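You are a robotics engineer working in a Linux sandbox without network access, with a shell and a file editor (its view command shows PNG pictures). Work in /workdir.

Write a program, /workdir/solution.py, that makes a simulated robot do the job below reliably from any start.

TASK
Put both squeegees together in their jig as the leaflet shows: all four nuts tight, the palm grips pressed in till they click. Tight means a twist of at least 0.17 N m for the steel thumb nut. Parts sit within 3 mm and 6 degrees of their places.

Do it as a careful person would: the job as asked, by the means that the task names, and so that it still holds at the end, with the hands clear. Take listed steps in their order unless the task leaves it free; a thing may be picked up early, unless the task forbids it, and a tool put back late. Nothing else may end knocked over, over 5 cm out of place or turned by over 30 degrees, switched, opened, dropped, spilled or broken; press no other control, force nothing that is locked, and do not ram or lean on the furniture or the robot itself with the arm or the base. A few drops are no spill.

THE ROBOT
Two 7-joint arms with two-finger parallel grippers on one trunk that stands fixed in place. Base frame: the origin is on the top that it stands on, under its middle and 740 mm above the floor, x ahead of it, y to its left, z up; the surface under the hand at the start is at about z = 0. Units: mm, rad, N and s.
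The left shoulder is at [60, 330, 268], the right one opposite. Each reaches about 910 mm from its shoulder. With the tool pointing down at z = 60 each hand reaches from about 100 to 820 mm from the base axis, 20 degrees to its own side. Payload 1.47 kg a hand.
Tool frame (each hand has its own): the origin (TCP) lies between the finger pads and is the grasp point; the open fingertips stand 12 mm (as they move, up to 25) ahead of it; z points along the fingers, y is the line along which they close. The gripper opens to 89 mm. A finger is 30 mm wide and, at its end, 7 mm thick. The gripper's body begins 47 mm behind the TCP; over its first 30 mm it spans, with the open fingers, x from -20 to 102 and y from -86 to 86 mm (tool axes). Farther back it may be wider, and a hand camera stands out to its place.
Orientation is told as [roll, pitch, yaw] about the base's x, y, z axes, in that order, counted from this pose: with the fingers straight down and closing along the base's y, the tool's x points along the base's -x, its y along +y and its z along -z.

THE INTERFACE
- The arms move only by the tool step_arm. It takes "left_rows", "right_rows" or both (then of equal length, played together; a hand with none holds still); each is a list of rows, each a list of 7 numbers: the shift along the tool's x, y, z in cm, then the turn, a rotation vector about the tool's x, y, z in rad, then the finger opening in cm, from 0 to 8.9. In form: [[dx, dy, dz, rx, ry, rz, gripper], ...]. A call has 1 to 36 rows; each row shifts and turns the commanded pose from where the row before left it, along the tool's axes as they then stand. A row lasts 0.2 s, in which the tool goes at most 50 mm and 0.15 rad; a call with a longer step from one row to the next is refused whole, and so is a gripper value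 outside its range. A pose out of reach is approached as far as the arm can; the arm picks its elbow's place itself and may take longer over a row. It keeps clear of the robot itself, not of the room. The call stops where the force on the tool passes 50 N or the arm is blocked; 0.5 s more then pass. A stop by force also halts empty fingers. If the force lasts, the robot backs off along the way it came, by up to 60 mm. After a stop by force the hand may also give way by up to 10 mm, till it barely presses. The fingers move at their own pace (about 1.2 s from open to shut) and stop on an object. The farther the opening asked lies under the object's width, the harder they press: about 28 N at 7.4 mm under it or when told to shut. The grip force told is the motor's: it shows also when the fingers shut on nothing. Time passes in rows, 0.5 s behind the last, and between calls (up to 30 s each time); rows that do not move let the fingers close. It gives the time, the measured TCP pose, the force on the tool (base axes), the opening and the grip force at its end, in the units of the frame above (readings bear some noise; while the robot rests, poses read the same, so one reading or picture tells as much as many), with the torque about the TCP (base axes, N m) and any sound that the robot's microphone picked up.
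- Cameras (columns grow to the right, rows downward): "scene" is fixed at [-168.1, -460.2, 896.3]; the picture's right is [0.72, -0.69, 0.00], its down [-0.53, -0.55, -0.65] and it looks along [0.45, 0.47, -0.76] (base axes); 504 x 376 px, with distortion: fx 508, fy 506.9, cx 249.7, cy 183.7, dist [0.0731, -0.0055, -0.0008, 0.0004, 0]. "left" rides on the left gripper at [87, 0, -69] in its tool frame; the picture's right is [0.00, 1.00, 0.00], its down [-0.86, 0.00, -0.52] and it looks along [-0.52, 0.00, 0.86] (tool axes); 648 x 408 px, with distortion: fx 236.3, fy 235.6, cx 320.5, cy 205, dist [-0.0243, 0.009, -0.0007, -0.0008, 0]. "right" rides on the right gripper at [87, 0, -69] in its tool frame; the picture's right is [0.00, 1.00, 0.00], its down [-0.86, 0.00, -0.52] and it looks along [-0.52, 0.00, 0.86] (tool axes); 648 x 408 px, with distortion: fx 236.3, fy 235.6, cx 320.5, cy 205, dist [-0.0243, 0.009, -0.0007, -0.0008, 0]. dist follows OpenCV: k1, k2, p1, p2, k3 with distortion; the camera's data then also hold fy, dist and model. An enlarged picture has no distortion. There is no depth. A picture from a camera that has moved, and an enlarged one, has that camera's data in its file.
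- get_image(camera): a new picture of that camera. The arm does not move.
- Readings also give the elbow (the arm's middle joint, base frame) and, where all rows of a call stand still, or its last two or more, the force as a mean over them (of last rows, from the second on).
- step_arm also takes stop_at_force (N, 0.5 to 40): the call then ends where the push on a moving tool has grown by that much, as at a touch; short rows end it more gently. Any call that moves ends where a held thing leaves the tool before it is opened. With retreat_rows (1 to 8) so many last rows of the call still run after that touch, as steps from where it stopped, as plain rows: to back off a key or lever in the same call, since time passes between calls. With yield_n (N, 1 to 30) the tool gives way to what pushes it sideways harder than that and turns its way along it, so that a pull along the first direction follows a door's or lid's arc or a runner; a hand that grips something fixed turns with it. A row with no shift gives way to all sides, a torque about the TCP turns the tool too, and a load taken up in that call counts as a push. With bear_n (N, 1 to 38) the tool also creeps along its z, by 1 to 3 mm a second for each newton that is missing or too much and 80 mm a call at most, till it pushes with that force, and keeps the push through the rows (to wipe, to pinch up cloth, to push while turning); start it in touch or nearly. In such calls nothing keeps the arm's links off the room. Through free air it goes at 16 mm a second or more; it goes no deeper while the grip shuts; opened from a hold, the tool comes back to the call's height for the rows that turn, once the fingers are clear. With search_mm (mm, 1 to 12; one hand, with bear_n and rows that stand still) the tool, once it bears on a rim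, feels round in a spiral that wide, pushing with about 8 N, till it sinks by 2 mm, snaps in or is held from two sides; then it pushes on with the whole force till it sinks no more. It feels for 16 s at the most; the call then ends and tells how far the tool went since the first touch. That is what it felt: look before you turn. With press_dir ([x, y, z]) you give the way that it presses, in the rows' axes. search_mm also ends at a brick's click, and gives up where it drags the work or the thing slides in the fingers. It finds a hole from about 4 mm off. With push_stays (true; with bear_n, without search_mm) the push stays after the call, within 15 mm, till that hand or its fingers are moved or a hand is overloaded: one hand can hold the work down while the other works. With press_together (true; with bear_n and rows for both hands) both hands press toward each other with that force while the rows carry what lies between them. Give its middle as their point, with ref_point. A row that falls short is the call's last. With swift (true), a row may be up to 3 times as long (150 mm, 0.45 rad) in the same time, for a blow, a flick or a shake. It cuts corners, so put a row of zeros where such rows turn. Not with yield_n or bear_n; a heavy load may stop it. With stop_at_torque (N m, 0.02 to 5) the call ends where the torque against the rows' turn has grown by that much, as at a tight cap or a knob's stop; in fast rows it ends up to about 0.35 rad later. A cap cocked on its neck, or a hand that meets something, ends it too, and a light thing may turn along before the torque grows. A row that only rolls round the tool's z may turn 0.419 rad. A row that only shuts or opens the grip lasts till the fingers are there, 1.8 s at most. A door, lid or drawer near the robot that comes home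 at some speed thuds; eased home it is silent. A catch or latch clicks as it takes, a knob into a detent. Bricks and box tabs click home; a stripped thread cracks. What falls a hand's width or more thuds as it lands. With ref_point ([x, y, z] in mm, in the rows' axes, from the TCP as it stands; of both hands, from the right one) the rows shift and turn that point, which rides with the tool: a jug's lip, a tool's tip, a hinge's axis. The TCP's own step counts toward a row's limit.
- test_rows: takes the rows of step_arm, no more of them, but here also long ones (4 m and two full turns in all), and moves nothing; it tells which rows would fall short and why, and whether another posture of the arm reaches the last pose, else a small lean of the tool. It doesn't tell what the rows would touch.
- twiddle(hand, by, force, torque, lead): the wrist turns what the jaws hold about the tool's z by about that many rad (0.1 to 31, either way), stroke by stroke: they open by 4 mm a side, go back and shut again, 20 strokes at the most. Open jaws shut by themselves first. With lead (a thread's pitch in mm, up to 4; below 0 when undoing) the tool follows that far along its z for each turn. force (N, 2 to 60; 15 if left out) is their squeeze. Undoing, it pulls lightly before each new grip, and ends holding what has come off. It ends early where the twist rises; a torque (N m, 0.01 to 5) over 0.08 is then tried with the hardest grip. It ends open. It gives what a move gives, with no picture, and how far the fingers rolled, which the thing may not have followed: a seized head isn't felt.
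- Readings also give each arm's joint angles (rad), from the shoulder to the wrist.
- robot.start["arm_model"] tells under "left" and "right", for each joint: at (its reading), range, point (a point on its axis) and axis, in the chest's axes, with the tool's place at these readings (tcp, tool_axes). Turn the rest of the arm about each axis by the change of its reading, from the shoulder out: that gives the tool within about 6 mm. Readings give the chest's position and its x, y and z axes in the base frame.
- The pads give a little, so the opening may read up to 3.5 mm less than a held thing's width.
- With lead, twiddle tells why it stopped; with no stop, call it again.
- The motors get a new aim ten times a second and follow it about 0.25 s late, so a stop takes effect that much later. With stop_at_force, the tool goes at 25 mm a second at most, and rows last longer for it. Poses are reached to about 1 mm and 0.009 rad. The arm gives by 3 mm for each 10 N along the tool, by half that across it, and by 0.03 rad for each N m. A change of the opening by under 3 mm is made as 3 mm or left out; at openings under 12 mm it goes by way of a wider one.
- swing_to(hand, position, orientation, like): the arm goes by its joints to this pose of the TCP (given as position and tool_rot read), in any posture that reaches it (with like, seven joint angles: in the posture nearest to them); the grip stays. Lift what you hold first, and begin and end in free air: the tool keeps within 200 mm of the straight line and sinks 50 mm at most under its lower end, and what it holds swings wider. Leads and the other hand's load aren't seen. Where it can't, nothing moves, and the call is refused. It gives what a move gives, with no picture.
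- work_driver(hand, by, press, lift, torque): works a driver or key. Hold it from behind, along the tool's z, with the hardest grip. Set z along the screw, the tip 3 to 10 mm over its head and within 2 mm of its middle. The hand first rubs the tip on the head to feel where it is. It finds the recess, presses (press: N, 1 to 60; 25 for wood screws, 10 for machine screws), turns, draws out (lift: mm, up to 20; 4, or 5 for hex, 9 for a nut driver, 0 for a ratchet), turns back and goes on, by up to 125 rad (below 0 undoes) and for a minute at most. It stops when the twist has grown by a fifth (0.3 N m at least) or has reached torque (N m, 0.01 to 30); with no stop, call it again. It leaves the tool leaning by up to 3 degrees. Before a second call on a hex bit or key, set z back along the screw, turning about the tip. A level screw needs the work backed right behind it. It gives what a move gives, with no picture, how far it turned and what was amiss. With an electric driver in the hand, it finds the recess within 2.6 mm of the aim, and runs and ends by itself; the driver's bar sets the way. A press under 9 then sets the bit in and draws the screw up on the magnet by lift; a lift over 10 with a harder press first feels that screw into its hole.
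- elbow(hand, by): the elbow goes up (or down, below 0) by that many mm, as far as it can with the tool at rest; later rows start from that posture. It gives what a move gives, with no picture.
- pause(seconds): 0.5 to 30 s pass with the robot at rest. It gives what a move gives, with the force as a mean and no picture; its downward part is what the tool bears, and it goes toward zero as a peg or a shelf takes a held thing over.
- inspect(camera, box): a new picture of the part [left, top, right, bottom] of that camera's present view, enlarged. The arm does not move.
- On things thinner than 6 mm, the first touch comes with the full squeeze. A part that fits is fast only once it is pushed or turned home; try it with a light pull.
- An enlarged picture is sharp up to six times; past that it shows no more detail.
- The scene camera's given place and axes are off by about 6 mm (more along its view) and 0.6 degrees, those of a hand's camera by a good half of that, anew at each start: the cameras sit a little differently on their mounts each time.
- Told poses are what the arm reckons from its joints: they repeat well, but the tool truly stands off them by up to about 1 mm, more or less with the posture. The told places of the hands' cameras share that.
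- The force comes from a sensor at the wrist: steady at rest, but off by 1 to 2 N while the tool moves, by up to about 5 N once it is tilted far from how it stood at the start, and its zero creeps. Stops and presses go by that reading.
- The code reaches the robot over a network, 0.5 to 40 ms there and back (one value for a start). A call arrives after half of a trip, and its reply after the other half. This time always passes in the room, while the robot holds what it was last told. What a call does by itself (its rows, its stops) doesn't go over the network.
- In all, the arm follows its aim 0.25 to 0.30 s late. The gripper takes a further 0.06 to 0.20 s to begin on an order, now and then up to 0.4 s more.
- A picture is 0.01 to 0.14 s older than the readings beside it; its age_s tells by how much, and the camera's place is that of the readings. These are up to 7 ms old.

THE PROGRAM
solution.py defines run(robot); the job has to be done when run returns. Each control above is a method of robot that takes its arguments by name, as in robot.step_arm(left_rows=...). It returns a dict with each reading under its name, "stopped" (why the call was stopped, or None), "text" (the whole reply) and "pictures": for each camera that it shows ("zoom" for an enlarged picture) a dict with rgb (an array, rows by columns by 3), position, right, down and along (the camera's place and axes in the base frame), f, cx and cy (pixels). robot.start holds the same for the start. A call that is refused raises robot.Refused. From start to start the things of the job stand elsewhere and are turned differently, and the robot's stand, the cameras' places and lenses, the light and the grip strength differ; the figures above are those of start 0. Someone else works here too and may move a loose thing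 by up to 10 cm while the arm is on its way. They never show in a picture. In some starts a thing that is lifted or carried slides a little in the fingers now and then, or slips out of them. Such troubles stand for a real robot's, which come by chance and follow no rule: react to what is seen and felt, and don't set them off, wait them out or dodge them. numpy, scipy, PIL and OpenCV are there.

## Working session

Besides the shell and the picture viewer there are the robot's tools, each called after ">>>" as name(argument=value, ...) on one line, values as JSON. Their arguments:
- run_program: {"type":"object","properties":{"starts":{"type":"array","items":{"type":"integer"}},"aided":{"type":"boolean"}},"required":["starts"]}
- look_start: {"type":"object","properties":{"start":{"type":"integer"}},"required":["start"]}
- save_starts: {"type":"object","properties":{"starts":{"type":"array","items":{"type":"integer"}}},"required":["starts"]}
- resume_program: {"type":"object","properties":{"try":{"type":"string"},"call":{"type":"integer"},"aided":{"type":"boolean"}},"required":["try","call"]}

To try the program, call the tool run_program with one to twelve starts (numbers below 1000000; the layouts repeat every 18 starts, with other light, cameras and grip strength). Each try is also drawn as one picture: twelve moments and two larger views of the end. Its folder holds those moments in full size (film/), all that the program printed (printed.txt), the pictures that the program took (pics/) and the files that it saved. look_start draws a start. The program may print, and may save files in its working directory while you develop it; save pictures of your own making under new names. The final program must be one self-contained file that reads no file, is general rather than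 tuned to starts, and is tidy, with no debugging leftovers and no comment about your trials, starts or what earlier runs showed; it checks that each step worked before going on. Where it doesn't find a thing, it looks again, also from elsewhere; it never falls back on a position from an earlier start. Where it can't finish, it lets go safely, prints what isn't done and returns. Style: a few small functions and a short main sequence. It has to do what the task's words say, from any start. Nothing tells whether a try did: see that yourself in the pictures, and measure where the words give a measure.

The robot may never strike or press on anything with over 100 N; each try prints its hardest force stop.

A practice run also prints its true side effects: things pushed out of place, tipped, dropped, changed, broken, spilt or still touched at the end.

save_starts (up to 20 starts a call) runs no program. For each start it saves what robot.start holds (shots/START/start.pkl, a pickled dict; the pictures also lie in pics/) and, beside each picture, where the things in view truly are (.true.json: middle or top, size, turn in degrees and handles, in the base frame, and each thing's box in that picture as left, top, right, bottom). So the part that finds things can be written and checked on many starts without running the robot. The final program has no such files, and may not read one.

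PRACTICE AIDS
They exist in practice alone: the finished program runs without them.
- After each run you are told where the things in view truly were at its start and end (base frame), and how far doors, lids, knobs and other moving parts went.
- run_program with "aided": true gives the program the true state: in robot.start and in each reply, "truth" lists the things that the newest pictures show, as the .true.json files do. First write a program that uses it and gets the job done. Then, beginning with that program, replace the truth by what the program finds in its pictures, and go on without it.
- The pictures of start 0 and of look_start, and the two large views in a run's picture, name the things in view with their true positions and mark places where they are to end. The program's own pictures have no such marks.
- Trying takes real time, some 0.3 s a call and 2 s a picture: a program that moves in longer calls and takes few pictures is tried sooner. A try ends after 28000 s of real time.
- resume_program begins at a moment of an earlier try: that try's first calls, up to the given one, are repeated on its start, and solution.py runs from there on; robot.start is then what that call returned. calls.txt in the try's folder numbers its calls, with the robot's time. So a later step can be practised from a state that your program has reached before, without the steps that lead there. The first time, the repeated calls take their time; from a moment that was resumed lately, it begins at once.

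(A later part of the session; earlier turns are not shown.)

```bash
cd /workdir && cat src/a_geom.py src/b_vision.py src/b_models.py
```

```text
import itertools
from collections import defaultdict, namedtuple

import cv2
import numpy as np
from scipy.optimize import least_squares
from scipy.spatial.transform import Rotation

UP = np.array([0.0, 0.0, 1.0])
FINGERS_DOWN = np.diag([-1.0, 1.0, -1.0])


# ---------------------------------------------------------------- poses (4 x 4, mm)

def spin(vector):
    return Rotation.from_rotvec(vector).as_matrix()


def turn_of(matrix):
    return Rotation.from_matrix(matrix[:3, :3]).as_rotvec()


def pose(at=(0, 0, 0), axes=None):
    frame = np.eye(4)
    frame[:3, 3] = at
    if axes is not None:
        frame[:3, :3] = axes
    return frame


def flat(at, yaw):
    return pose(at, spin(UP * yaw))


def inv(frame):
    return np.linalg.inv(frame)


def carry(frame, points):
    return np.asarray(points, float) @ frame[:3, :3].T + frame[:3, 3]


def shifted(frame, by):
    return pose(by) @ frame


def at_height(frame, z):
    return shifted(frame, UP * (z - frame[2, 3]))


def nudged(frame, step):
    """The frame shifted by step[:3] and turned about its own origin by step[3:]."""
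    return pose(frame[:3, 3] + step[:3], spin(step[3:]) @ frame[:3, :3])


def pose_change(start, end):
    return np.r_[end[:3, 3] - start[:3, 3], turn_of(end @ inv(start))]


def path(poses, step, turn):
    """The poses, with so many between them that none is over step (mm) and turn (rad) from the last."""
    found = [poses[0]]
    for here, goal in zip(poses, poses[1:]):
        change = pose_change(here, goal)
        count = max(1, int(np.ceil(max(np.linalg.norm(change[:3]) / step, np.linalg.norm(change[3:]) / turn))))
        found += [nudged(here, change * k / count) for k in range(1, count + 1)]
    return found


def unit(vectors):
    return vectors / np.maximum(np.linalg.norm(vectors, axis=-1, keepdims=True), 1e-9)


def wrap(angle):
    return (angle + np.pi) % (2 * np.pi) - np.pi


def slant_of(frame):
    """How far the frame's z leans from the vertical."""
    return np.arccos(np.clip(frame[2, 2], -1, 1))


def lean_and_yaw(axes):
    """Splits axes into a turn about the vertical, followed by a lean (a rotation vector)."""
    lean = unit(np.cross(UP, axes[:3, 2])) * slant_of(axes)
    level = spin(-lean) @ axes[:3, :3]
    return lean, np.arctan2(level[1, 0], level[0, 0])


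def tool_pose(at, yaw, pitch=0.0):
    """Fingers down, camera looking towards yaw; a pitch above 0 raises the camera's side."""
    return pose(at, spin(UP * yaw) @ spin([0, pitch, 0]) @ FINGERS_DOWN)


# ---------------------------------------------------------------- shapes

class Shape:
    """Points along the edges of a thing, made up of boxes and upright cylinders."""

    def __init__(self):
        self.edges = np.zeros((0, 14))    # point, tangent, the two faces' normals, rounding, weight
        self.boxes = np.zeros((0, 2, 3))
        self.drums = []

    def add(self, points, tangent, face_a, face_b, rounding=0.0, weight=1.0):
        columns = [np.broadcast_to(v, points.shape) for v in (points, tangent, face_a, face_b)]
        extra = np.broadcast_to([rounding, weight], (len(points), 2))
        self.edges = np.vstack([self.edges, np.hstack(columns + [extra])])
        return self

    def line(self, start, end, face_a, face_b, rounding=0.0, weight=1.0, pitch=3.0):
        start, end = np.array(start, float), np.array(end, float)
        length = np.linalg.norm(end - start)
        count = max(1, int(length / pitch))
        shares = (np.arange(count)[:, None] + 0.5) / count
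        return self.add(start + shares * (end - start), (end - start) / length, face_a, face_b, rounding, weight)

    def box(self, low, high, rounding=0.0, weight=1.0, pitch=3.0, foot=0.5):
        self.boxes = np.vstack([self.boxes, [[np.add(low, 0.3 * rounding), np.subtract(high, 0.3 * rounding)]]])
        core = np.array([np.add(low, rounding), np.subtract(high, rounding)])
        for along, i, j in itertools.product(range(3), (0, 1), (0, 1)):
            a, b = [k for k in range(3) if k != along]
            ends = core.copy()
            ends[:, a], ends[:, b] = core[i, a], core[j, b]
            faces = np.eye(3)[a] * (2 * i - 1), np.eye(3)[b] * (2 * j - 1)
            self.line(*ends, *faces, rounding, weight * (foot if faces[1][2] < 0 else 1), pitch)
        return self

    def ring(self, x, y, z, radius, facing=1, hollow=False, weight=1.0, count=16):
        angle = np.arange(count) * 2 * np.pi / count
        out = np.stack([np.cos(angle), np.sin(angle), 0 * angle], 1)
        side = UP * facing if hollow else out
        return self.add([x, y, z] + radius * out, np.cross(UP, out), UP * facing, side, 0, weight)

    def drum(self, x, y, low, high, radius, weight=1.0):
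        self.drums.append((x, y, low, high, radius, weight))
        return self

    def seen_from(self, eye):
        """Points, tangents and weights of the edges that show from eye."""
        point, tangent, face_a, face_b = (self.edges[:, k:k + 3] for k in (0, 3, 6, 9))
        rounding, weight = self.edges[:, 12], self.edges[:, 13]
        ray = unit(eye - point)
        front_a, front_b = (ray * face_a).sum(1) > 0, (ray * face_b).sum(1) > 0
        shown = np.where(rounding > 0, front_a != front_b, front_a | front_b) & (weight > 0)
        out = unit(np.cross(tangent, ray))
        out *= np.sign((out * (face_a + face_b)).sum(1))[:, None]
        found = [np.hstack([point + out * rounding[:, None], tangent, weight[:, None]])[shown]]
        for x, y, low, high, radius, weight in self.drums:
            side = unit(np.cross(UP, eye - [x, y, 0])) * radius
            found += [[[*([x, y, z] + sign * side), *UP, weight]]
                      for z in np.arange(low + 0.75, high, 1.5) for sign in (-1, 1)]
        found = np.vstack(found)
        found = found[~self.hides(found[:, :3], eye, -0.3)]
        return found[:, :3], found[:, 3:6], found[:, 6]

    def hides(self, points, eye, margin):
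        """Which of the points lie behind or within this shape, grown by margin."""
        ray = eye - points
        ray = np.where(np.abs(ray) < 1e-9, 1e-9, ray)
        ends = (self.boxes[None] + [[-margin], [margin]] - points[:, None, None]) / ray[:, None, None]
        enter, leave = ends.min(2).max(2), ends.max(2).min(2)
        hidden = ((leave > np.maximum(enter, 0)) & (enter < 1)).any(1)
        for x, y, low, high, radius, _ in self.drums:
            ends = (np.array([low - margin, high + margin]) - points[:, 2:]) / ray[:, 2:]
            enter, leave = np.maximum(ends.min(1), 0), ends.max(1)
            off = points[:, :2] - [x, y]
            nearest = np.clip(-(off * ray[:, :2]).sum(1) / (ray[:, :2] ** 2).sum(1), enter, leave)
            gap = np.linalg.norm(off + nearest[:, None] * ray[:, :2], axis=1)
            hidden |= (leave > enter) & (gap < radius + margin)
        return hidden

    def distance(self, points):
        """How far each of the points lies outside of this shape."""
        drums = [[(x - r, y - r, low), (x + r, y + r, high)] for x, y, low, high, r, _ in self.drums]
        low, high = np.array([*self.boxes, *drums]).transpose(1, 0, 2)
        outside = np.maximum(np.maximum(low - points[:, None], points[:, None] - high), 0)
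        return np.linalg.norm(outside, axis=2).min(1)


def finger_shape(opening):
    shape, tip = Shape(), tip_reach(opening)
    for sign in (-1, 1):
        for depth, start, end in ((7.5, tip, -50), (17, tip - 18, -50), (34, tip - 42, -70)):
            near, far = sorted((sign * opening / 2, sign * (opening / 2 + depth)))
            shape.box((-15, near, end), (15, far, start), weight=0, pitch=99)
    return shape.box((-20, -86, -120), (36, 86, -44), weight=0, pitch=99)


# ---------------------------------------------------------------- fitting shapes to pictures

def camera_frame(picture):
    axes = np.array([picture["right"], picture["down"], picture["along"]]).T
    return pose(picture["position"], Rotation.from_matrix(axes).as_matrix())


class View:
    """A picture, the pose of its camera, and the things (shape, pose) that block the sight."""

    def __init__(self, picture, camera, screens):
        self.rgb = picture["rgb"]
        self.f, self.middle = picture["f"], np.array([picture["cx"], picture["cy"]])
        self.camera, self.screens = camera, screens
        self.tones = cv2.GaussianBlur(self.rgb.astype(np.float32) + 20, (0, 0), 1.0)

    def project(self, points):
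        local = carry(inv(self.camera), points)
        return local[..., :2] / np.maximum(local[..., 2:], 1) * self.f + self.middle

    def shows(self, points, others=()):
        pixel = self.project(points)
        shown = ((pixel > 3) & (pixel < np.array(self.rgb.shape[1::-1]) - 4)).all(1)
        for shape, frame in [*self.screens, *others]:
            shown &= ~shape.hides(carry(inv(frame), points), carry(inv(frame), self.camera[:3, 3]), 1.0)
        return shown

    def sample(self, image, pixels):
        return cv2.remap(image, pixels.astype(np.float32), None, cv2.INTER_LINEAR, borderMode=cv2.BORDER_REPLICATE)


STEPS = 20


def edge_profiles(shape, frame, view, span, others):
    """For each shown edge point: its place, the direction across it, and how edge-like the
    picture is at offsets from -span to span (mm) in that direction."""
    eye = view.camera[:3, 3]
    points, tangents, weights = shape.seen_from(carry(inv(frame), eye))
    points, tangents = carry(frame, points), tangents @ frame[:3, :3].T
    across = np.cross(tangents, unit(points - eye))
    keep = view.shows(points, others) & (np.linalg.norm(across, axis=1) > 0.3)
    points, tangents, weights, across = points[keep], tangents[keep], weights[keep], unit(across[keep])
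    if len(points) == 0:
        return points, across, weights, np.zeros((0, 2 * STEPS + 1))
    pixel = view.project(points)
    along, normal = view.project(points + tangents) - pixel, view.project(points + across) - pixel
    scale = np.linalg.norm(normal, axis=1)[:, None, None]
    centres = pixel[:, None] + np.linspace(-span, span, 2 * STEPS + 1)[:, None] * normal[:, None]
    half = normal[:, None] / scale * np.maximum(1.0, scale * span / STEPS * 0.7)
    change = sum(view.sample(view.tones, centres + k * along[:, None] + half)
                 - view.sample(view.tones, centres + k * along[:, None] - half) for k in (-0.6, -0.2, 0.2, 0.6)) / 4
    change /= view.sample(view.tones, centres).mean(1, keepdims=True)
    grey = change.mean(2)
    strength = np.sqrt(grey ** 2 + 4 * ((change - grey[..., None]) ** 2).mean(2))
    return points, across, weights, strength


def gather(shape, frame, views, span, others):
    """Edge profiles of all views, with how each point moves across its edge as the pose changes."""
    found = [edge_profiles(shape, frame, view, span, others) for view in views]
    points, across, weights, strength = (np.concatenate(column) for column in zip(*found))
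    slopes = np.hstack([across, np.cross(points - frame[:3, 3], across)])
    owner = np.concatenate([np.full(len(item[0]), k) for k, item in enumerate(found)])
    return points, slopes, weights, strength, owner


def crests(strength, span, width):
    """The offset of the edge that each point is drawn to, and how clear that edge is (0 to 1)."""
    offsets = np.linspace(-span, span, 2 * STEPS + 1)
    before, here, after = strength[:, :-2], strength[:, 1:-1], strength[:, 2:]
    clear = clearness(strength)[:, 1:-1] * (here >= before) * (here > after)
    best = (clear * np.sqrt(here) / (1 + (offsets[1:-1] / width) ** 2)).argmax(1)
    before, here, after, clear = (v[np.arange(len(best)), best] for v in (before, here, after, clear))
    fine = 0.5 * (before - after) / np.minimum(before - 2 * here + after, -1e-9)
    return offsets[best + 1] + np.clip(fine, -1, 1) * span / STEPS, clear


def clearness(strength):
    floor = 0.012 + 2 * np.percentile(strength, 25)
    return strength ** 2 / (strength ** 2 + floor ** 2)


def slide(shape, frame, views, reach, moves, others):
    """The best of a grid of mixes of three moves, none of which shifts an edge by more than reach (mm)."""
    points, slopes, weights, strength, _ = gather(shape, frame, views, 2 * reach, others)
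    if len(points) < 8:
        return frame
    moves = moves * np.minimum(1, reach / (np.abs(slopes @ moves).max(0) + 1e-9))
    grid = np.array(list(itertools.product(np.linspace(-1, 1, 13), repeat=3)))
    index = np.clip(np.rint(slopes @ moves @ grid.T / (2 * reach) * STEPS) + STEPS, 0, 2 * STEPS).astype(int)
    merit = clearness(strength) + np.sqrt(strength / np.maximum(strength.max(1, keepdims=True), 0.05))
    total = weights @ np.take_along_axis(merit, index, 1) * (1 - 0.005 * (grid ** 2).sum(1))
    return nudged(frame, moves @ grid[total.argmax()])


def fit(shape, frame, views, reach, play, others=(), axes=np.eye(3)):
    """Fits a shape to the edges in the views, from a pose that is within reach (mm) of the true one.
    play is the doubt about that pose along and about the axes (mm, rad). Returns the pose and the
    share of its edges that were found."""
    prior, moves = frame, np.kron(np.eye(2), axes) * play
    loose = np.array(play) > [1, 1, 1, 0.04, 0.04, 0.04]
    searches = [free for free in ([0, 1, 5], [0, 1, 2], [2, 3, 4]) if loose[free].all()] or [[0, 2, 4]]
    while reach > 1.5:
        for free in searches:
            frame = slide(shape, frame, views, reach, 2 * moves[:, free], others)
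        reach /= 2
    stiffness = inv(moves @ moves.T)
    pixel = np.mean([np.linalg.norm(frame[:3, 3] - view.camera[:3, 3]) / view.f for view in views])
    score = 0.0
    for width in (2.0, 1.5, 1.0, 0.7, 0.5, 0.4, 0.3, 0.3):
        width = max(width, 0.8 * pixel)
        points, slopes, weights, strength, _ = gather(shape, frame, views, 2 * width + 1, others)
        if len(points) < 8:
            return frame, 0.0
        offset, clear = crests(strength, 2 * width + 1, width)
        trust = weights * clear / (1 + (offset / width) ** 2) ** 2 / (4 * width) ** 2
        pull = slopes.T @ (trust * offset) - stiffness @ pose_change(prior, frame)
        frame = nudged(frame, np.linalg.solve((slopes.T * trust) @ slopes + stiffness, pull))
        score = np.average(clear / (1 + (offset / (2 * width)) ** 4), weights=weights)
    return frame, score


def lying_play(height, tilt):
    """The play of a thing that lies somewhere, with this doubt about its height and its tilt."""
    return 30, 30, height, tilt, tilt, 0.2


def calibrate(shape, frame, views):
    """How the camera truly sits on its mount, from several views of one level box.
    Returns that error, the box's pose, and the share of its edges that the worst view shows."""
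    corners, told = np.array(list(itertools.product(*shape.boxes[0].T))), [view.camera for view in views]
    fits = [fit(shape, frame, [view], 12, lying_play(6, 0.01))[0] for view in views]
    seen = [carry(inv(view.camera) @ found, corners) for view, found in zip(views, fits)]

    def unpack(x):
        return pose(x[:3], spin(x[3:6] / 100)), nudged(frame, np.r_[x[6:9], 0, 0, x[9] / 100])

    def misses(x):
        error, place = unpack(x)
        return np.r_[np.ravel([carry(camera @ error, points) - carry(place, corners)
                               for camera, points in zip(told, seen)]), 2 * x[3:6], 0.2 * x[:3]]

    error, frame = unpack(least_squares(misses, np.zeros(10), loss="soft_l1").x)
    stiffness = 4 * np.diag(np.array([4, 4, 4, 0.012, 0.012, 0.012, *lying_play(30, 2e-5)]) ** -2)
    for width in (2, 1.5, 1, 0.7, 0.5, 0.4, 0.3, 0.3):
        for view, camera in zip(views, told):
            view.camera = camera @ error
        points, slopes, weights, strength, owner = gather(shape, frame, views, 2 * width + 1, ())
        offset, clear = crests(strength, 2 * width + 1, width)
        cameras, across = np.array([view.camera for view in views])[owner], slopes[:, :3]
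        moves = across, np.cross(points - cameras[:, :3, 3], across)
        slopes = np.hstack([-np.einsum("ni,nij->nj", move, cameras[:, :3, :3]) for move in moves] + [slopes])
        trust = weights * clear / (1 + (offset / width) ** 2) ** 2
        pull = slopes.T @ (trust * offset) - stiffness @ np.r_[error[:3, 3], turn_of(error), np.zeros(6)]
        step = np.linalg.solve((slopes.T * trust) @ slopes + stiffness, pull)
        error, frame = error @ pose(step[:3], spin(step[3:6])), nudged(frame, step[6:])
    found = np.bincount(owner, weights * clear / (1 + (offset / 0.8) ** 4)) / (np.bincount(owner, weights) + 1e-9)
    return error, frame, found.min()


# ---------------------------------------------------------------- the things of the job
# Each thing's frame lies in the middle of its underside, x along it, y towards its back.

LENGTHS = {"short": 140, "long": 200}
POCKET_Y = {"short": -53.2, "long": 68.8}
JIG_TOP, LIP, BLOCK, RIM, STUD_TIP = 18.0, 7.0, 22.0, 25.8, 34.0
STUD_Y, SOCKET_Y = -23.5, 17.1
NUT_HEIGHT = 18.0
NUT_RIMS = (8.4, 0), (11.5, 6), (11.5, NUT_HEIGHT)      # radius and height of the collar's and the head's rims
NUT_SLANTS = 0.0, 1.1, np.pi / 2, np.pi                 # it rests on its collar, on two rims, on its side or its head


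def stud_xs(length):
    return -0.3 * length, 0.3 * length


def holder_shape(length):
    shape = Shape().box((-length / 2, -7.5, 0), (length / 2, 37.5, BLOCK), rounding=3)
    shape.box((-length / 2, -37.5, 0), (length / 2, -4, LIP), rounding=1)
    shape.box((-43.5, SOCKET_Y - 16.5, BLOCK), (43.5, SOCKET_Y + 16.5, RIM), weight=0.6, foot=0.3)
    mouth = [(40.4 * x, SOCKET_Y + 13.4 * y, RIM) for x, y in ((-1, -1), (1, -1), (1, 1), (-1, 1))]
    for k in range(4):
        shape.line(mouth[k - 1], mouth[k], UP, UP, weight=0.6)
    for x in stud_xs(length):
        shape.drum(x, STUD_Y, LIP, STUD_TIP - 1.5, 2.9, weight=0.6)
        shape.ring(x, STUD_Y, STUD_TIP, 2.0, hollow=True, weight=0.6, count=10)
    return shape


def plate_shape(length, width, height, hole_y):
    shape = Shape().box((-length / 2, -width / 2, 0), (length / 2, width / 2, height))
    for x in stud_xs(length):
        shape.ring(x, hole_y, height, 3.3, hollow=True, weight=2)
    return shape


def jig_shape():
    shape = Shape().box((-115, -125, 0), (115, 125, JIG_TOP), rounding=0.8, pitch=6, foot=0.2)
    for size, y in POCKET_Y.items():
        x = LENGTHS[size] / 2 + 0.75
        for front in (y - 43.5, y + 38.25):
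            shape.box((-x - 5.25, front, JIG_TOP), (x + 5.25, front + 5.25, JIG_TOP + 5), weight=0.3, pitch=5, foot=1)
        for left in (-x - 5.25, x):     # only the end walls tell which way round the jig stands
            shape.box((left, y - 38.25, JIG_TOP), (left + 5.25, y + 38.25, JIG_TOP + 5), weight=1.5, pitch=4, foot=1)
    return shape


def nut_shape():
    shape = Shape().drum(0, 0, 6, NUT_HEIGHT, 11.5).drum(0, 0, 0, 6, 8.4)
    for z, radius, facing, count in ((NUT_HEIGHT, 11.3, 1, 48), (6, 11.3, -1, 48), (0, 8.2, -1, 32)):
        shape.ring(0, 0, z, radius, facing, count=count, weight=1 if facing > 0 else 0.6)
    shape.ring(0, 0, NUT_HEIGHT, 3.3, hollow=True, weight=2, count=24)
    return shape.ring(0, 0, 0, 3.3, facing=-1, hollow=True, weight=2, count=24)


def leaflet_shape():
    """The room that the leaning leaflet takes up, with a margin."""
    shape = Shape()
    for z in range(0, 265, 30):
        shape.box((-225, 0.5 * z - 30, z), (225, 190, z + 40), weight=0, pitch=999)
    return shape


class Kind:
    """A kind of thing. hold is where the fingertips take it: y, height, and its width there.
    clear is the least share of its edges that pictures of it have to show."""

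    def __init__(self, name, shape, size, colour, hold=None, reversible=False, clear=0.55):
        self.name, self.shape, self.size, self.colour = name, shape, np.array(size, float), colour
        self.hold, self.reversible, self.clear = hold, reversible, clear

    def middle(self, frame):
        return carry(frame, UP * self.size[2] / 2)

    def corners(self, frame, margin=0.0):
        low = self.size * [-0.5, -0.5, 0] - margin
        return carry(frame, list(itertools.product(*zip(low, low + self.size + 2 * margin))))


class Thing:
    """Where a thing of some kind lies, or seems to lie. score tells how well the pictures bear that out."""

    def __init__(self, kind, frame, score=1.0):
        self.kind, self.frame, self.score = kind, frame, score

    def middle(self):
        return self.kind.middle(self.frame)

    def corners(self, margin=0.0):
        return self.kind.corners(self.frame, margin)

    def solid(self):
        return self.kind.shape, self.frame

    def covers(self, other):
        """Whether the other's middle lies within this one's outline."""
        off = (other.middle() - self.middle()) @ self.frame[:3, :3]
        return (np.abs(off) < self.kind.size / 2 + [4, 4, 25]).all()


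LEFT_THERE = 2.0     # the score of a thing that a hand has left at its place

LEAFLET = Kind("leaflet", leaflet_shape(), (420, 30, 0), "grey")
JIG = Kind("jig", jig_shape(), (230, 250, 23), "blue", clear=0.45)
NUT = Kind("thumb nut", nut_shape(), (24, 24, NUT_HEIGHT), "grey", (0, 8.5, 23), clear=0.68)
PALM_GRIP = Kind("palm grip", Shape().box((-40, -13, 0), (40, 13, 16), rounding=1.2, pitch=2),
                 (80, 26, 16), "grey", (0, 7.5, 26), reversible=True, clear=0.68)
HOLDERS = {size: Kind(f"{size} holder", holder_shape(length), (length, 75, STUD_TIP), "grey", (15, 8.5, 45))
           for size, length in LENGTHS.items()}
RUBBERS = {size: Kind(f"{colour} rubber", plate_shape(LENGTHS[size], 48, 9, 9), (LENGTHS[size], 48, 9), colour,
                      (0, 2.0, 48))
           for size, colour in (("short", "orange"), ("long", "green"))}
STRIPS = {size: Kind(f"{size} clamp strip", plate_shape(length, 26, 8, 0), (length, 26, 8), "grey", (0, 2.0, 26),
                     reversible=True)
          for size, length in LENGTHS.items()}
KINDS = [JIG, *HOLDERS.values(), *RUBBERS.values(), *STRIPS.values(), PALM_GRIP, NUT]
```

```bash
cd /workdir && cat src/b_search.py src/c_arm.py
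```

```text
# ---------------------------------------------------------------- finding things by colour and outline

CELL = 2.0


def colour_maps(view):
    """How far each pixel is of each colour, told against the warm tone of the wood."""
    red, green, blue = np.log(cv2.GaussianBlur(view.rgb.astype(np.float32), (0, 0), 1.0) + 8).transpose(2, 0, 1)
    cool, leafy = blue - red, green - (red + blue) / 2
    woody = cool[(cool > -0.9) & (cool < 0) & (np.abs(leafy - 0.04) < 0.07)]
    cool = cool - (np.percentile(woody, 20) + 0.03 if woody.size > 0.05 * cool.size else -0.45)
    above = lambda value, limit, soft=0.16: np.clip((value - limit) / soft + 0.5, 0, 1).astype(np.float32)
    return {"grey": above(cool, 0.2) * above(-cool, -0.75) * above(-leafy, -0.25),
            "blue": above(cool, 0.72),
            "green": above(leafy, 0.33) * above(cool, 0.0),
            "orange": above(-cool, 0.28) * above(leafy, 0.04, 0.05)}


def plan_view(views, middle, radius, height):
    """The colour maps as seen from above, on a square grid at this height, averaged over the views."""
    ticks = np.arange(-radius, radius + 1, CELL)
    points = np.stack([*np.meshgrid(middle[0] + ticks, middle[1] + ticks), np.full((len(ticks),) * 2, height)], -1)
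    coarse = points[::4, ::4]
    count = np.full(points.shape[:2], 0.01, np.float32)
    sums = defaultdict(lambda: np.full_like(count, 0.0035))
    for view in views:
        shown = view.shows(coarse.reshape(-1, 3)).reshape(coarse.shape[:2])
        shown = np.kron(shown, np.ones((4, 4), bool))[:len(ticks), :len(ticks)]
        pixels = view.project(points)
        count += shown
        for name, image in colour_maps(view).items():
            sums[name] += shown * view.sample(image, pixels)
    maps = defaultdict(lambda: np.zeros_like(count), {name: image / count for name, image in sums.items()})
    maps["blue"] = cv2.morphologyEx(maps["blue"], cv2.MORPH_CLOSE, np.ones((9, 9)))     # over the pockets' walls
    return maps


def outline_match(image, length, width, open_back):
    """For each cell: how well a filled rectangle that lies along the rows there stands out."""
    def mean(dx, dy, size_x, size_y):
        blurred = cv2.blur(image, (int(size_x / CELL) | 1, int(size_y / CELL) | 1))
        return np.roll(blurred, (-round(dy / CELL), -round(dx / CELL)), (0, 1))
    ends = [mean(s * (length / 2 - 5), 0, 6, width - 6) for s in (-1, 1)]
    inside = (mean(0, 0, length - 4, width - 4) + np.minimum(*ends)) / 2
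    around = [mean(s * (length / 2 + 8), 0, 8, width) for s in (-1, 1)]
    around += [mean(0, s * (width / 2 + 8), length, 8) for s in ((-1,) if open_back else (-1, 1))]
    return inside - 0.6 * np.mean(around, 0) - 0.4 * np.max(around, 0)


def search(views, kinds, middle, radius, height=20.0):
    """Things of these kinds that seem to lie around middle, the likeliest first."""
    maps = plan_view(views, middle, radius, height)
    found = []
    for kind in kinds:
        image = maps[kind.colour]
        length, width = (20, 20) if kind is NUT else kind.size[:2]
        centre, size = (len(image) - 1) / 2, image.shape
        best, yaws = np.zeros(size, np.float32), np.zeros(size)
        for degrees in np.arange(*((-130, -50) if kind is LEAFLET else (0, 180)), 900 / length):
            turn = cv2.getRotationMatrix2D((centre, centre), degrees, 1)
            match = outline_match(cv2.warpAffine(image, turn, size), length, width, kind is LEAFLET)
            match = cv2.warpAffine(match, turn, size, flags=cv2.WARP_INVERSE_MAP | cv2.INTER_LINEAR)
            yaws[match > best] = np.radians(degrees)
            best = np.maximum(best, match)
        while best.max() > 0.35:
            row, column = np.unravel_index(best.argmax(), size)
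            at = [*(middle[:2] + (np.array([column, row]) - centre) * CELL), height - min(0.7 * kind.size[2], 13)]
            found.append(Thing(kind, flat(at, yaws[row, column]), float(best.max())))
            cv2.circle(best, (int(column), int(row)), int(max(width, length / 2) / CELL), 0, -1)
    return sorted(found, key=lambda thing: -thing.score)


def postures(kind, rough):
    """The ways in which a thing that shows at this rough pose may lie."""
    if kind is NUT:
        turns = [spin(UP * k * np.pi / 5) @ spin([0, slant, 0])
                 for slant in NUT_SLANTS for k in range(10 if np.sin(slant) > 0.1 else 1)]
        return [pose(NUT.middle(rough), axes) @ pose(-UP * NUT_HEIGHT / 2) for axes in turns]
    if kind is PALM_GRIP:
        tilts = (0, 0, 0), (0, -0.2, 0), (0, 0.2, 0), (-0.35, 0, 0), (0.35, 0, 0)
        return [rough @ pose(UP * 8, spin(tilt)) @ pose(-UP * 8) for tilt in tilts]
    count = 4 if kind is JIG else 1 if kind.reversible else 2
    return [rough @ flat([0, 0, 0], 2 * np.pi * k / count) for k in range(count)]


def levelled(kind, frame):
    """The pose without the tilts that are too slight to be told from pictures. A nut's y is made level."""
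    if kind is NUT:
        slant = next((rest for rest in NUT_SLANTS if abs(slant_of(frame) - rest) < 0.15), slant_of(frame))
        yaw, lean = np.arctan2(frame[1, 2], frame[0, 2]), [0, slant, 0]
    else:
        lean, yaw = lean_and_yaw(frame)
        lean = lean @ spin(UP * yaw)
        lean *= np.abs(lean) * kind.size[[1, 0, 2]] / 2 > 1.5
    return pose(kind.middle(frame), spin(UP * yaw) @ spin(lean)) @ pose(-UP * kind.size[2] / 2)


def identify(kind, rough, views, others):
    """The exact pose of a thing near this rough one, and how well it fits the views."""
    tries = [fit(kind.shape, guess, views, 7, lying_play(7, 0.1), others) for guess in postures(kind, rough)]
    tries = sorted(tries, key=lambda found: -found[1])[:3]
    tries = [fit(kind.shape, frame, views, 2, lying_play(4, 0.1), others) for frame, _ in tries]
    frame, score = max(tries, key=lambda found: found[1])
    points = carry(frame, kind.shape.edges[:, :3])
    open_share = np.mean([view.shows(points, others).mean() for view in views])
    return Thing(kind, levelled(kind, frame), score * min(1, open_share / 0.35))


def search_near(guess, views, doubt, height=20.0):
    """What the colours show of this kind of thing within doubt (mm) of the guess, the likeliest first."""
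    middle = guess.middle()
    found = search(views, [guess.kind], middle, doubt + np.hypot(*guess.kind.size[:2]) / 2 + 20, height)
    return [thing for thing in found if np.linalg.norm(thing.middle()[:2] - middle[:2]) < doubt]


def recognise(guess, views, doubt, others):
    """The thing that two close views show near the guess, by its colour and its edges, or None."""
    kind, found = guess.kind, []
    roughs = (rough for height in (20, 12, 30, 42, 54) for rough in search_near(guess, views, doubt, height)[:1]
              if rough.score > 0.62 or kind is JIG)
    for rough in itertools.chain(roughs, [guess] * (guess.score == LEFT_THERE)):
        found.append(identify(kind, rough.frame, views, others))
        if found[-1].score > kind.clear + 0.1:
            break
    return max((thing for thing in found if thing.score > kind.clear), key=lambda thing: thing.score, default=None)


# ---------------------------------------------------------------- arms

WRIST = -247.0          # where the wrist bends, along the tool's z
TRAVEL_HEIGHT = 108.0   # of the TCP: the hand and its load pass over all parts


class Trouble(Exception):
    """A step did not work out."""


def tip_reach(opening):
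    """How far the fingertips stand ahead of the TCP."""
    return np.sqrt(55.0 ** 2 - (opening / 2 - 9) ** 2) - 29.8


def raised(tool):
    return at_height(tool, max(tool[2, 3], TRAVEL_HEIGHT))


def hand_balls(opening):
    """Balls (x, y, z, radius) that stand for the fingers, the hand, its camera and the wrist."""
    tip, half = tip_reach(opening), opening / 2
    finger = [(x, half + y, tip - z, 0) for x in (-15, -5, 5, 15) for y in (1, 7) for z in (0, 10)]
    finger += [(0, half + 6, tip - 32, 14), (0, half + 32, -48, 22)]
    hand = [(0, 0, -95, 56), (55, 0, -95, 26), (90, 0, -85, 26), (0, 0, -170, 45), (0, 0, WRIST, 124)]
    return np.array([*finger, *np.multiply(finger, [1, -1, 1, 1]), *hand])


class Arm:
    """One arm. aim is its commanded pose, tool the measured one, load the thing that it holds,
    in the tool's frame."""

    def __init__(self, robot, side):
        self.robot, self.side = robot, side
        self.sign = 1 if side == "left" else -1
        self.shoulder = np.array(robot.start["arm_model"][side]["point"][0][:2])
        self.clicks = 0
        self.read(robot.start)
        self.aim, self.opening, self.load = self.tool, 89.0, None
        self.lens = robot.start["pictures"][side]
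        self.mount = inv(self.tool) @ camera_frame(self.lens)
        self.rest = tool_pose([220, self.sign * 600, 330], np.pi)

    def read(self, reply):
        axes = Rotation.from_euler("xyz", reply[f"{self.side}_tool_rot"]).as_matrix() @ FINGERS_DOWN
        self.tool = pose(reply[f"{self.side}_position"], axes)
        self.width = reply[f"{self.side}_width"]
        self.joints = reply[f"{self.side}_joint angles"]
        sounds = reply.get("text", "").partition("heard")[2].partition("\n")[0]
        self.clicks += "snap" in sounds or "click" in sounds
        return reply

    def rows(self, poses, step, turn):
        """The rows that lead from the present aim through the poses."""
        poses = path([self.aim, *poses], step, turn)
        steps = [inv(here) @ goal for here, goal in zip(poses, poses[1:])]
        return [np.r_[step[:3, 3] / 10, turn_of(step), self.opening / 10].tolist() for step in steps]

    def still(self, count=1):
        return [[0.0] * 6 + [self.opening / 10]] * count

    def send(self, rows, **options):
        """Plays the rows, and tells why they were stopped, if they were."""
        stopped = self.read(self.robot.step_arm(**{f"{self.side}_rows": rows}, **options))["stopped"]
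        if self.load and not self.holds(self.load.kind):
            self.aim = self.tool
            raise Trouble(f"the {self.load.kind.name} slipped out of the fingers")
        return stopped

    def holds(self, kind):
        return abs(self.width - kind.hold[2]) < 4

    def move(self, *poses):
        """Goes through the poses in free air. Once at rest, the reading corrects the known aim."""
        rows = self.rows(poses, 45, 0.14) + self.still(3)
        for first in range(0, len(rows), 36):
            stopped = self.send(rows[first:first + 36])
            if stopped:
                self.aim = self.tool
                raise Trouble(f"the {self.side} arm was stopped: {stopped}")
        miss = pose_change(poses[-1], self.tool)
        far_off = np.linalg.norm(miss[:3]) > 2 or np.linalg.norm(miss[3:]) > 0.015
        self.aim = nudged(poses[-1], miss * (1 if far_off else np.repeat([0.7, 0.5], 3)))

    def home_in(self, goal):
        """Goes to goal as exactly as the joints allow."""
        for _ in range(4):
            self.move(goal)
            miss = pose_change(goal, self.tool)
            if np.linalg.norm(miss[:2]) < 0.4 and abs(miss[5]) < 0.006:
                return
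        if np.linalg.norm(miss[:3]) > 2.5:
            raise Trouble(f"the {self.side} arm falls short of its goal")

    def lower_to(self, height, step=2.0):
        """Goes straight down to this height, or till it touches. Tells whether it touched."""
        goal = at_height(self.aim, height)
        rows = self.rows([goal], max(step, (self.aim[2, 3] - height) / 32), 1)
        touched = bool(self.send(rows + self.still(2), stop_at_force=5))
        self.aim = at_height(goal, self.tool[2, 3]) if touched else goal
        return touched

    def rise(self):
        if self.aim[2, 3] < TRAVEL_HEIGHT - 3:
            self.move(raised(self.aim))

    def press(self, force, seconds, **options):
        """Bears straight down. Returns the robot's report of how that ended."""
        stopped = self.send(self.still(int(seconds * 5)), bear_n=force, press_dir=(-self.aim[2, :3]).tolist(), **options)
        self.aim = pose(self.tool[:3, 3], self.aim[:3, :3])
        return stopped or ""

    def twist(self, by, torque):
        """Screws on what stands between the fingers. Returns the robot's report of why it stopped."""
        stopped = self.read(self.robot.twiddle(hand=self.side, by=by, lead=1.0, torque=torque))["stopped"]
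        self.aim, self.opening = self.tool, self.width
        return stopped or ""

    def grip(self, opening):
        if opening != self.opening:
            self.opening = float(opening)
            self.send(self.still())

    def let_go(self, thing):
        """Opens the fingers, and notes where the thing that they held is left."""
        thing.frame, thing.score, self.load = self.tool @ self.load.frame, LEFT_THERE, None
        self.grip(thing.kind.hold[2] + 7)

    def yaw(self):
        return lean_and_yaw(self.aim[:3, :3] @ FINGERS_DOWN)[1]

    def bearing(self, point):
        x, y = point[:2] - self.shoulder
        return np.arctan2(y, x)

    def outward(self, tool):
        """The yaw at which the camera is on the far side of the hand, when it stands at this pose."""
        return self.bearing(carry(tool, [0, 0, -150])) + np.pi

    def wrist_turn(self, tool):
        """About the angle of the last joint at this pose."""
        return wrap(lean_and_yaw(tool[:3, :3] @ FINGERS_DOWN)[1] - self.outward(tool))

    def effort(self, tool):
        """How awkward this pose is for the arm: infinite where it is surely out of reach."""
        radius = np.linalg.norm(carry(tool, [0, 0, WRIST])[:2] - self.shoulder)
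        return ((radius - 410) / 210) ** 4 + (self.wrist_turn(tool) / 2) ** 2 if 165 < radius < 725 else np.inf

    def easy_pose(self, goal):
        """A pose on the way to goal at which all joints are far from their limits."""
        bearing = self.bearing(goal[:3, 3])
        at = self.shoulder + 340 * np.array([np.cos(bearing), np.sin(bearing)])
        return tool_pose([*at, TRAVEL_HEIGHT], bearing + np.pi)

    def routes(self, start, goal):
        """Ways from start to goal that skirt the arm's own base and keep the wrist in its range:
        first straight ones, then some that stay near the robot."""
        joint, turn = self.sign * self.joints[6], self.wrist_turn(goal)
        turns = [turn] + [turn - np.sign(turn) * 2 * np.pi] * int(abs(turn) > 2.4)
        leans = [lean_and_yaw(frame[:3, :3] @ FINGERS_DOWN)[0] for frame in (start, goal)]
        radii = [np.linalg.norm(frame[:2, 3] - self.shoulder) for frame in (start, goal)]
        for farthest, turn in itertools.product((np.inf, 340), turns):
            yaws = self.outward(start) + joint + wrap(self.wrist_turn(start) - joint), self.outward(goal) + turn
            count = int(max(np.linalg.norm(goal[:3, 3] - start[:3, 3]) / 130, abs(yaws[1] - yaws[0]) / 0.8)) + 1
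            poses = []
            for share in np.arange(1, count) / count:
                mix = lambda a, b: a + (b - a) * share
                at = np.minimum(mix(start[:3, 3], goal[:3, 3]), [farthest, np.inf, np.inf])
                out = at[:2] - self.shoulder
                at[:2] = self.shoulder + unit(out) * max(np.linalg.norm(out), min(260, mix(*radii) + 60))
                poses.append(pose(at, spin(mix(*leans)) @ spin(UP * mix(*yaws)) @ FINGERS_DOWN))
            yield [start, *poses, goal]

    def reaches(self, poses):
        try:
            reply = self.robot.test_rows(**{f"{self.side}_rows": self.rows(poses, 1000, 1.5)})
        except self.robot.Refused:
            return False
        return "fall short" not in reply["text"]

    def balls(self):
        """Balls that stand for the hand and what it holds, in the tool's frame."""
        if not self.load:
            return hand_balls(self.width)
        return np.vstack([hand_balls(self.width), np.c_[self.load.corners(), np.zeros(8)]])

    def stance(self, point, distance, turn, pitch):
        """The pose from which the camera sees the point at this distance, clear of the fingers."""
        tool = tool_pose([0, 0, 0], self.bearing(point) + np.pi + turn, pitch)
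        sight = self.mount[:3, 3] + distance * np.array([-np.sin(0.3), 0, np.cos(0.3)])
        return shifted(tool, point - carry(tool, sight))

    def view(self, points=None):
        """An enlarged picture from the hand's camera that takes in these points."""
        whole = np.array(self.lens["rgb"].shape[1::-1])
        middle, share = whole * [0.5, 0.33], 0.33
        if points is not None:
            local = carry(inv(self.tool @ self.mount), points)
            pixels = local[:, :2] / np.maximum(local[:, 2:], 1) * self.lens["f"] + [self.lens["cx"], self.lens["cy"]]
            low, high = np.clip([pixels.min(0), pixels.max(0)], 0, whole)
            middle, share = (low + high) / 2, max(((high - low) / whole).max() / 2, 1 / 12)
        middle = np.clip(middle, share * whole, (1 - share) * whole)
        box = np.rint([*(middle - share * whole), *(middle + share * whole)]).astype(int).tolist()
        picture = self.robot.inspect(camera=self.side, box=box)["pictures"]["zoom"]
        view = View(picture, self.tool @ self.mount, [(finger_shape(self.width), self.tool)])
        if self.load:
            self.watch_load(view)
            view.screens.append((self.load.kind.shape, self.tool @ self.load.frame))
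        return view

    def watch_load(self, view):
        """Finds in the view how the load sits between the fingers, in which it may have slid."""
        shape, frame, axes = self.load.kind.shape, self.tool @ self.load.frame, self.tool[:3, :3]
        kept = fit(shape, frame, [view], 2, (2, 1.0, 0.5, 0.001, 0.004, 0.004), axes=axes)
        slid = fit(shape, frame, [view], 8, (6, 1.0, 4, 0.001, 0.15, 0.004), axes=axes)
        frame, self.load.score = slid if slid[1] > kept[1] + 0.05 else kept
        self.load.frame = inv(self.tool) @ frame
```

```bash
cd /workdir && cat src/d_cell.py src/e_plan.py
```

```text
# ---------------------------------------------------------------- the two arms and what they know of the table

def gap(balls, tool, things):
    """The least distance between the balls of a hand at this pose and the things."""
    middles = carry(tool, balls[:, :3])
    return min([(thing.kind.shape.distance(carry(inv(thing.frame), middles)) - balls[:, 3]).min()
                for thing in things], default=np.inf)


class Cell:
    def __init__(self, robot):
        self.arms = [Arm(robot, "left"), Arm(robot, "right")]
        self.busy = None       # the arm that is not at rest
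        self.guesses = []      # where loose things seem to lie
        self.leaflet = []
        self.assembly = []     # the jig, then the parts that are in their places
        self.clearings = []    # where the rubbers lay: free room once they are fitted
        self.bad_grasps = []   # poses of the tool that did not work out
        self.surveys = 0

    def solids(self):
        return [thing.solid() for thing in self.assembly]

    def use(self, arm):
        """Sends the other arm out of the way."""
        if self.busy and self.busy is not arm:
            self.go(self.busy, self.busy.rest)
        self.busy = arm

    def way(self, arm, goal, then=()):
        """A clear way to goal, from which the poses in 'then' are in reach as well, or None."""
        self.use(arm)
        least = min(0, gap(arm.balls(), arm.aim, self.leaflet) - 1)
        for way in arm.routes(raised(arm.aim), raised(goal)):
            poses = [*way, goal, *then]
            if all(gap(arm.balls(), tool, self.leaflet) > least for tool in path(poses, 30, 0.2)) and arm.reaches(poses):
                return [*way, goal]
        return None

    def visit(self, arm, goal, then=()):
        """Goes to goal if there is a way. Tells whether there was."""
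        way = arm.effort(goal) < np.inf and self.way(arm, goal, then)
        if way:
            arm.move(*way)
        return bool(way)

    def go(self, arm, goal):
        """Goes to goal, if need be by way of an easy pose."""
        if not (self.visit(arm, goal) or self.visit(arm, arm.easy_pose(goal)) and self.visit(arm, goal)):
            raise Trouble(f"the {arm.side} arm finds no clear way")

    def get_ready(self):
        """Looks over the table, and measures how the hands' cameras sit on their mounts."""
        for arm in self.arms:
            arm.move(at_height(arm.aim, 340))
        for arm in self.arms:
            self.go(arm, arm.rest)
        waiting = self.arms
        while waiting:
            if self.surveys > 4:
                raise Trouble("the jig, the leaflet or the rubbers are not to be seen")
            self.survey()
            waiting = [arm for arm in waiting if not (self.leaflet and self.calibrate(arm))]
        self.survey()
        self.clearings = [guess.frame[:3, 3] for guess in self.rubbers()]

    def survey(self):
        """Looks over the table, each time from other places, for where things seem to lie around the jig."""
        x, y = ((250, 0), (250, 0), (330, 70), (290, -70))[self.surveys % 4]
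        self.surveys += 1
        views = [arm.view() for arm, side, pitch in itertools.product(self.arms, (570, 130), (0, 0.55))
                 if self.visit(arm, tool_pose([x, arm.sign * (side + y), 330], np.pi, pitch))]
        found = search(views, KINDS, np.array([300, 0]), 900)
        for jig in (self.assembly + [thing for thing in found if thing.kind is JIG])[:1]:
            middle = jig.middle()
            self.guesses = [thing for thing in found
                            if 20 < thing.middle()[0] < 680 and abs(thing.middle()[1] - middle[1]) < 560]
            self.leaflet = [thing for thing in search(views, [LEAFLET], middle + [250, 0, 0], 450, 0)
                            if thing.middle()[0] > middle[0] + 120 and abs(thing.middle()[1] - middle[1]) < 150
                            ][:1] or self.leaflet
        for thing in self.assembly:
            self.explain(thing)

    def explain(self, thing):
        """Forgets the guesses that were this thing, or a part of it."""
        self.guesses = [guess for guess in self.guesses if guess.kind.colour != thing.kind.colour
                        or not (thing.covers(guess) or guess.covers(thing))]

    def likeliest(self, kind):
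        return sorted((guess for guess in self.guesses if guess.kind is kind), key=lambda guess: -guess.score)

    def rubbers(self):
        return [guess for kind in RUBBERS.values() for guess in self.likeliest(kind)[:1]]

    def calibrate(self, arm):
        """Looks at a rubber from all round. Tells whether that gave the place of the arm's camera."""
        for guess in sorted(self.rubbers(), key=lambda thing: arm.effort(arm.stance(thing.middle(), 200, 0, 0))):
            stances = [arm.stance(guess.middle(), *how) for how in (
                (200, -2.3, 0), (230, -1.5, 0.45), (200, -0.4, -0.3), (260, 0.4, 0), (220, 1.5, 0.45), (220, 2.3, -0.3))]
            views = [arm.view(guess.corners(25)) for tool in stances if self.visit(arm, tool)]
            for rough in search_near(guess, views, 25)[:1] if len(views) > 3 else []:
                error, _, score = calibrate(Shape().box(*rough.kind.shape.boxes[0]), rough.frame, views)
                if score > 0.33:
                    arm.mount = arm.mount @ error
                    return True
        return False

    def look(self, thing, doubt):
        """Two views, from either side, of a thing and of doubt (mm) around it."""
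        distance = max(190, 1.15 * np.hypot(*thing.kind.size[:2]), 2.5 * doubt)
        stances = [(arm, arm.stance(thing.middle(), distance, turn, pitch), -4 * pitch + 0.5 * (arm is not self.busy))
                   for arm in self.arms for turn in (0, -0.8, 0.8, -1.6, 1.6) for pitch in (0, -0.3, -0.55)]
        for arm, tool, _ in sorted(stances, key=lambda stance: stance[0].effort(stance[1]) + stance[2]):
            sides = [raised(tool @ pose([0, y, 0])) for y in (-50, 50)]
            if self.visit(arm, sides[0], sides[1:]):
                first = arm.view(thing.corners(doubt + 5))
                arm.move(sides[1])
                return [first, arm.view(thing.corners(doubt + 5))]
        return []

    def examine(self, guess, others):
        views = self.look(guess, 22)
        return recognise(guess, views, 22, others) if views else None

    def locate(self, guess, others):
        """The thing that was guessed at, where it seemed to lie or some way from there, or None."""
        thing = self.examine(guess, others)
        if thing is None and guess.score > 0.7:
            near = [rough for rough in search_near(guess, self.look(guess, 130), 130)
                    if not any(part.covers(rough) for part in self.assembly[1:] if part.kind.colour == rough.kind.colour)]
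            thing = next(filter(None, (self.examine(rough, others) for rough in near[:2])), None)
        return thing

    def find(self, kind):
        """A loose thing of this kind, seen from close by."""
        for attempt in range(4):
            if attempt:
                self.survey()
            for guess in self.likeliest(kind)[:4]:
                if guess.score > 0.6 - 0.1 * attempt:
                    self.guesses.remove(guess)
                    thing = self.locate(guess, self.solids())
                    if thing:
                        self.explain(thing)
                        return thing
        raise Trouble(f"no {kind.name} is to be seen")

    def follow_jig(self):
        """Looks for the jig again and, if it was moved, moves what is known of its parts along."""
        jig = self.assembly[0]
        found = self.locate(Thing(JIG, jig.frame, LEFT_THERE), self.solids()[1:])
        if found and np.abs(found.corners() - jig.corners()).max() > 4:
            change = found.frame @ inv(jig.frame)
            for thing in self.assembly:
                thing.frame = change @ thing.frame


# ---------------------------------------------------------------- choosing the arm and the grasp

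Hold = namedtuple("Hold", "cost tool slant")      # the tool in the thing's frame; the thing's slant when set aside
Place = namedtuple("Place", "cost frame tool seat")
Move = namedtuple("Move", "arm hold pick puts")
FINGER_ROOM = 14.0


def pads_at(point, width, yaw, pitch, along=None):
    """The tool's pose with the pads over the point, and their lowest corner at its height.
    along is the place across the pads that meets the thing."""
    tool, tip = tool_pose([0, 0, 0], yaw, pitch), tip_reach(width)
    along = np.clip(-25 * pitch, -9, 9) if along is None else along
    offset = carry(tool, [along, 0, tip - 4])
    offset[2] = carry(tool, [-15 * np.sign(pitch), 0, tip])[2]
    return shifted(tool, point - offset)


def nut_at_rest(slant):
    """The pose of a nut that touches the ground at this slant, with the middle of its head over the origin."""
    lowest = min(z * np.cos(slant) - radius * np.sin(slant) for radius, z in NUT_RIMS)
    return pose([-12 * np.sin(slant), 0, -lowest], spin([0, slant, 0]))


def nut_hold(slant, turn, yaw, pitch):
    """The best place on the pads for a nut that is taken at this slant, and set down with so much less of it."""
    width, found = NUT.hold[2], []
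    tip = tip_reach(width)
    for along in range(-12, 13, 3):
        tool = inv(nut_at_rest(slant)) @ pads_at([0, 0, 2.5], width, yaw, pitch, along)
        head = carry(inv(tool), np.linspace([0, 0, 6], [0, 0, NUT_HEIGHT], 13))
        on_pads = np.clip(np.minimum(15 - np.abs(head[:, 0]), tip - head[:, 2]) / 3, 0, 1).mean()
        drop = max(0, -carry(nut_at_rest(slant - turn) @ tool, [[-15, 0, tip], [15, 0, tip]])[:, 2].min())
        found.append(Hold(12 * (1 - on_pads) + drop, tool, slant - turn))
    return min(found, key=lambda hold: hold.cost)


def holds(thing):
    """The ways to take hold of a thing. A nut that doesn't stand on its collar is to be turned towards that."""
    y, height, width = thing.kind.hold
    slant = slant_of(thing.frame)
    if thing.kind is not NUT:
        return [Hold(abs(x) / 20 + 10 * abs(pitch), pads_at([x, y, height], width, yaw, pitch), 0)
                for x in (0, -22, 22) for yaw in (0, np.pi) for pitch in (0, -0.35, 0.35)]
    if slant < 0.6:
        return [Hold(-10 * pitch, pads_at([0, 0, height + 6 * pitch], width, 0, pitch), 0) for pitch in (0, -0.3, -0.5)]
    found = []
    for low, yaw, turn in itertools.product((0, -0.17, -0.35, -0.52), (0, np.pi), (min(slant - 0.36, 1.2), 0)):
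        hold = nut_hold(slant, turn, yaw, low if yaw else low + turn)
        found.append(hold._replace(cost=hold.cost + 5 * low ** 2 + 5 * (low + turn) ** 2 + 30 * (turn == 0)))
    return found


def equals(kind, frame):
    """The poses that differ from this one only by a turn that the thing doesn't show."""
    count = 12 if kind is NUT and abs(frame[2, 2]) > 0.85 else 2 if kind.reversible else 1
    return [frame @ flat([0, 0, 0], 2 * np.pi * k / count) for k in range(count)]


def shelves(cell, kind, slant):
    """The places at which a small thing can be set aside at this slant, for a change of grasp."""
    if kind not in (NUT, PALM_GRIP):
        return []
    free = [at for at in cell.clearings
            if all(np.linalg.norm(guess.middle() - at) > 55 for guess in cell.guesses if guess.score > 0.7)]
    rest = nut_at_rest(slant) if kind is NUT else np.eye(4)
    return [(flat(at, k * np.pi / 6) @ rest, 0, None) for at in free for k in range(12)]


def ranked(cell, arm, kind, hold, places):
    """The places (a pose, a height above it, and a seat) at which the hand has room with this hold, the best first."""
    balls, found = hand_balls(kind.hold[2] + FINGER_ROOM), []
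    for frame, height, seat in places:
        tool = shifted(frame @ hold.tool, UP * height)
        cost = arm.effort(tool)
        over_table = carry(tool, balls[:, :3])[:, 2] - 1.1 * balls[:, 3]
        if cost < np.inf and over_table.min() > -1.5 and gap(balls, tool, cell.leaflet + cell.assembly) > 0.5:
            near = [guess for guess in cell.guesses if guess.score > 0.6
                    and np.linalg.norm(guess.middle() - tool[:3, 3]) < 250]
            cost += 0.5 * max(0, 10 - gap(balls, tool, near)) + 0.7 * max(0, 5 - gap(balls, tool, cell.assembly))
            cost += 8 * sum((np.abs(pose_change(bad, tool)) < np.repeat([8, 0.15], 3)).all() for bad in cell.bad_grasps)
            found.append(Place(cost, frame, tool, seat))
    return sorted(found, key=lambda place: place.cost)


def best_move(cell, thing, choices):
    """The easiest move of the thing that an arm can make, or None. choices gives for each hold
    the places to which it may go."""
    options, sources = [], [(frame, 0, None) for frame in equals(thing.kind, thing.frame)]
    for arm, (hold, places) in itertools.product(cell.arms, choices):
        picks = ranked(cell, arm, thing.kind, hold, sources)
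        puts = ranked(cell, arm, thing.kind, hold, places) if picks else []
        for pick in picks[:3] if puts else []:
            options.append((hold.cost + pick.cost + puts[0].cost + 0.3 * (arm is not cell.busy), Move(arm, hold, pick, puts)))
    for _, move in sorted(options, key=lambda option: option[0]):
        if cell.way(move.arm, move.pick.tool) and any(cell.way(move.arm, put.tool) for put in move.puts[:6]):
            return move
    return None


def plan(cell, thing, seats):
    """A move that takes the thing to one of the seats, or else to a place where it lies handier."""
    kind, ways = thing.kind, holds(thing)
    direct = ways if kind is not NUT else ways[:1] if slant_of(thing.frame) < 0.6 else []
    places = [(frame, seat.entry, seat) for seat in seats for frame in equals(kind, seat.frame())]
    move = (best_move(cell, thing, [(hold, places) for hold in direct])
            or best_move(cell, thing, [(hold, shelves(cell, kind, hold.slant)) for hold in ways]))
    if move is None:
        raise Trouble(f"no arm can take the {kind.name} to its place")
    return move
```

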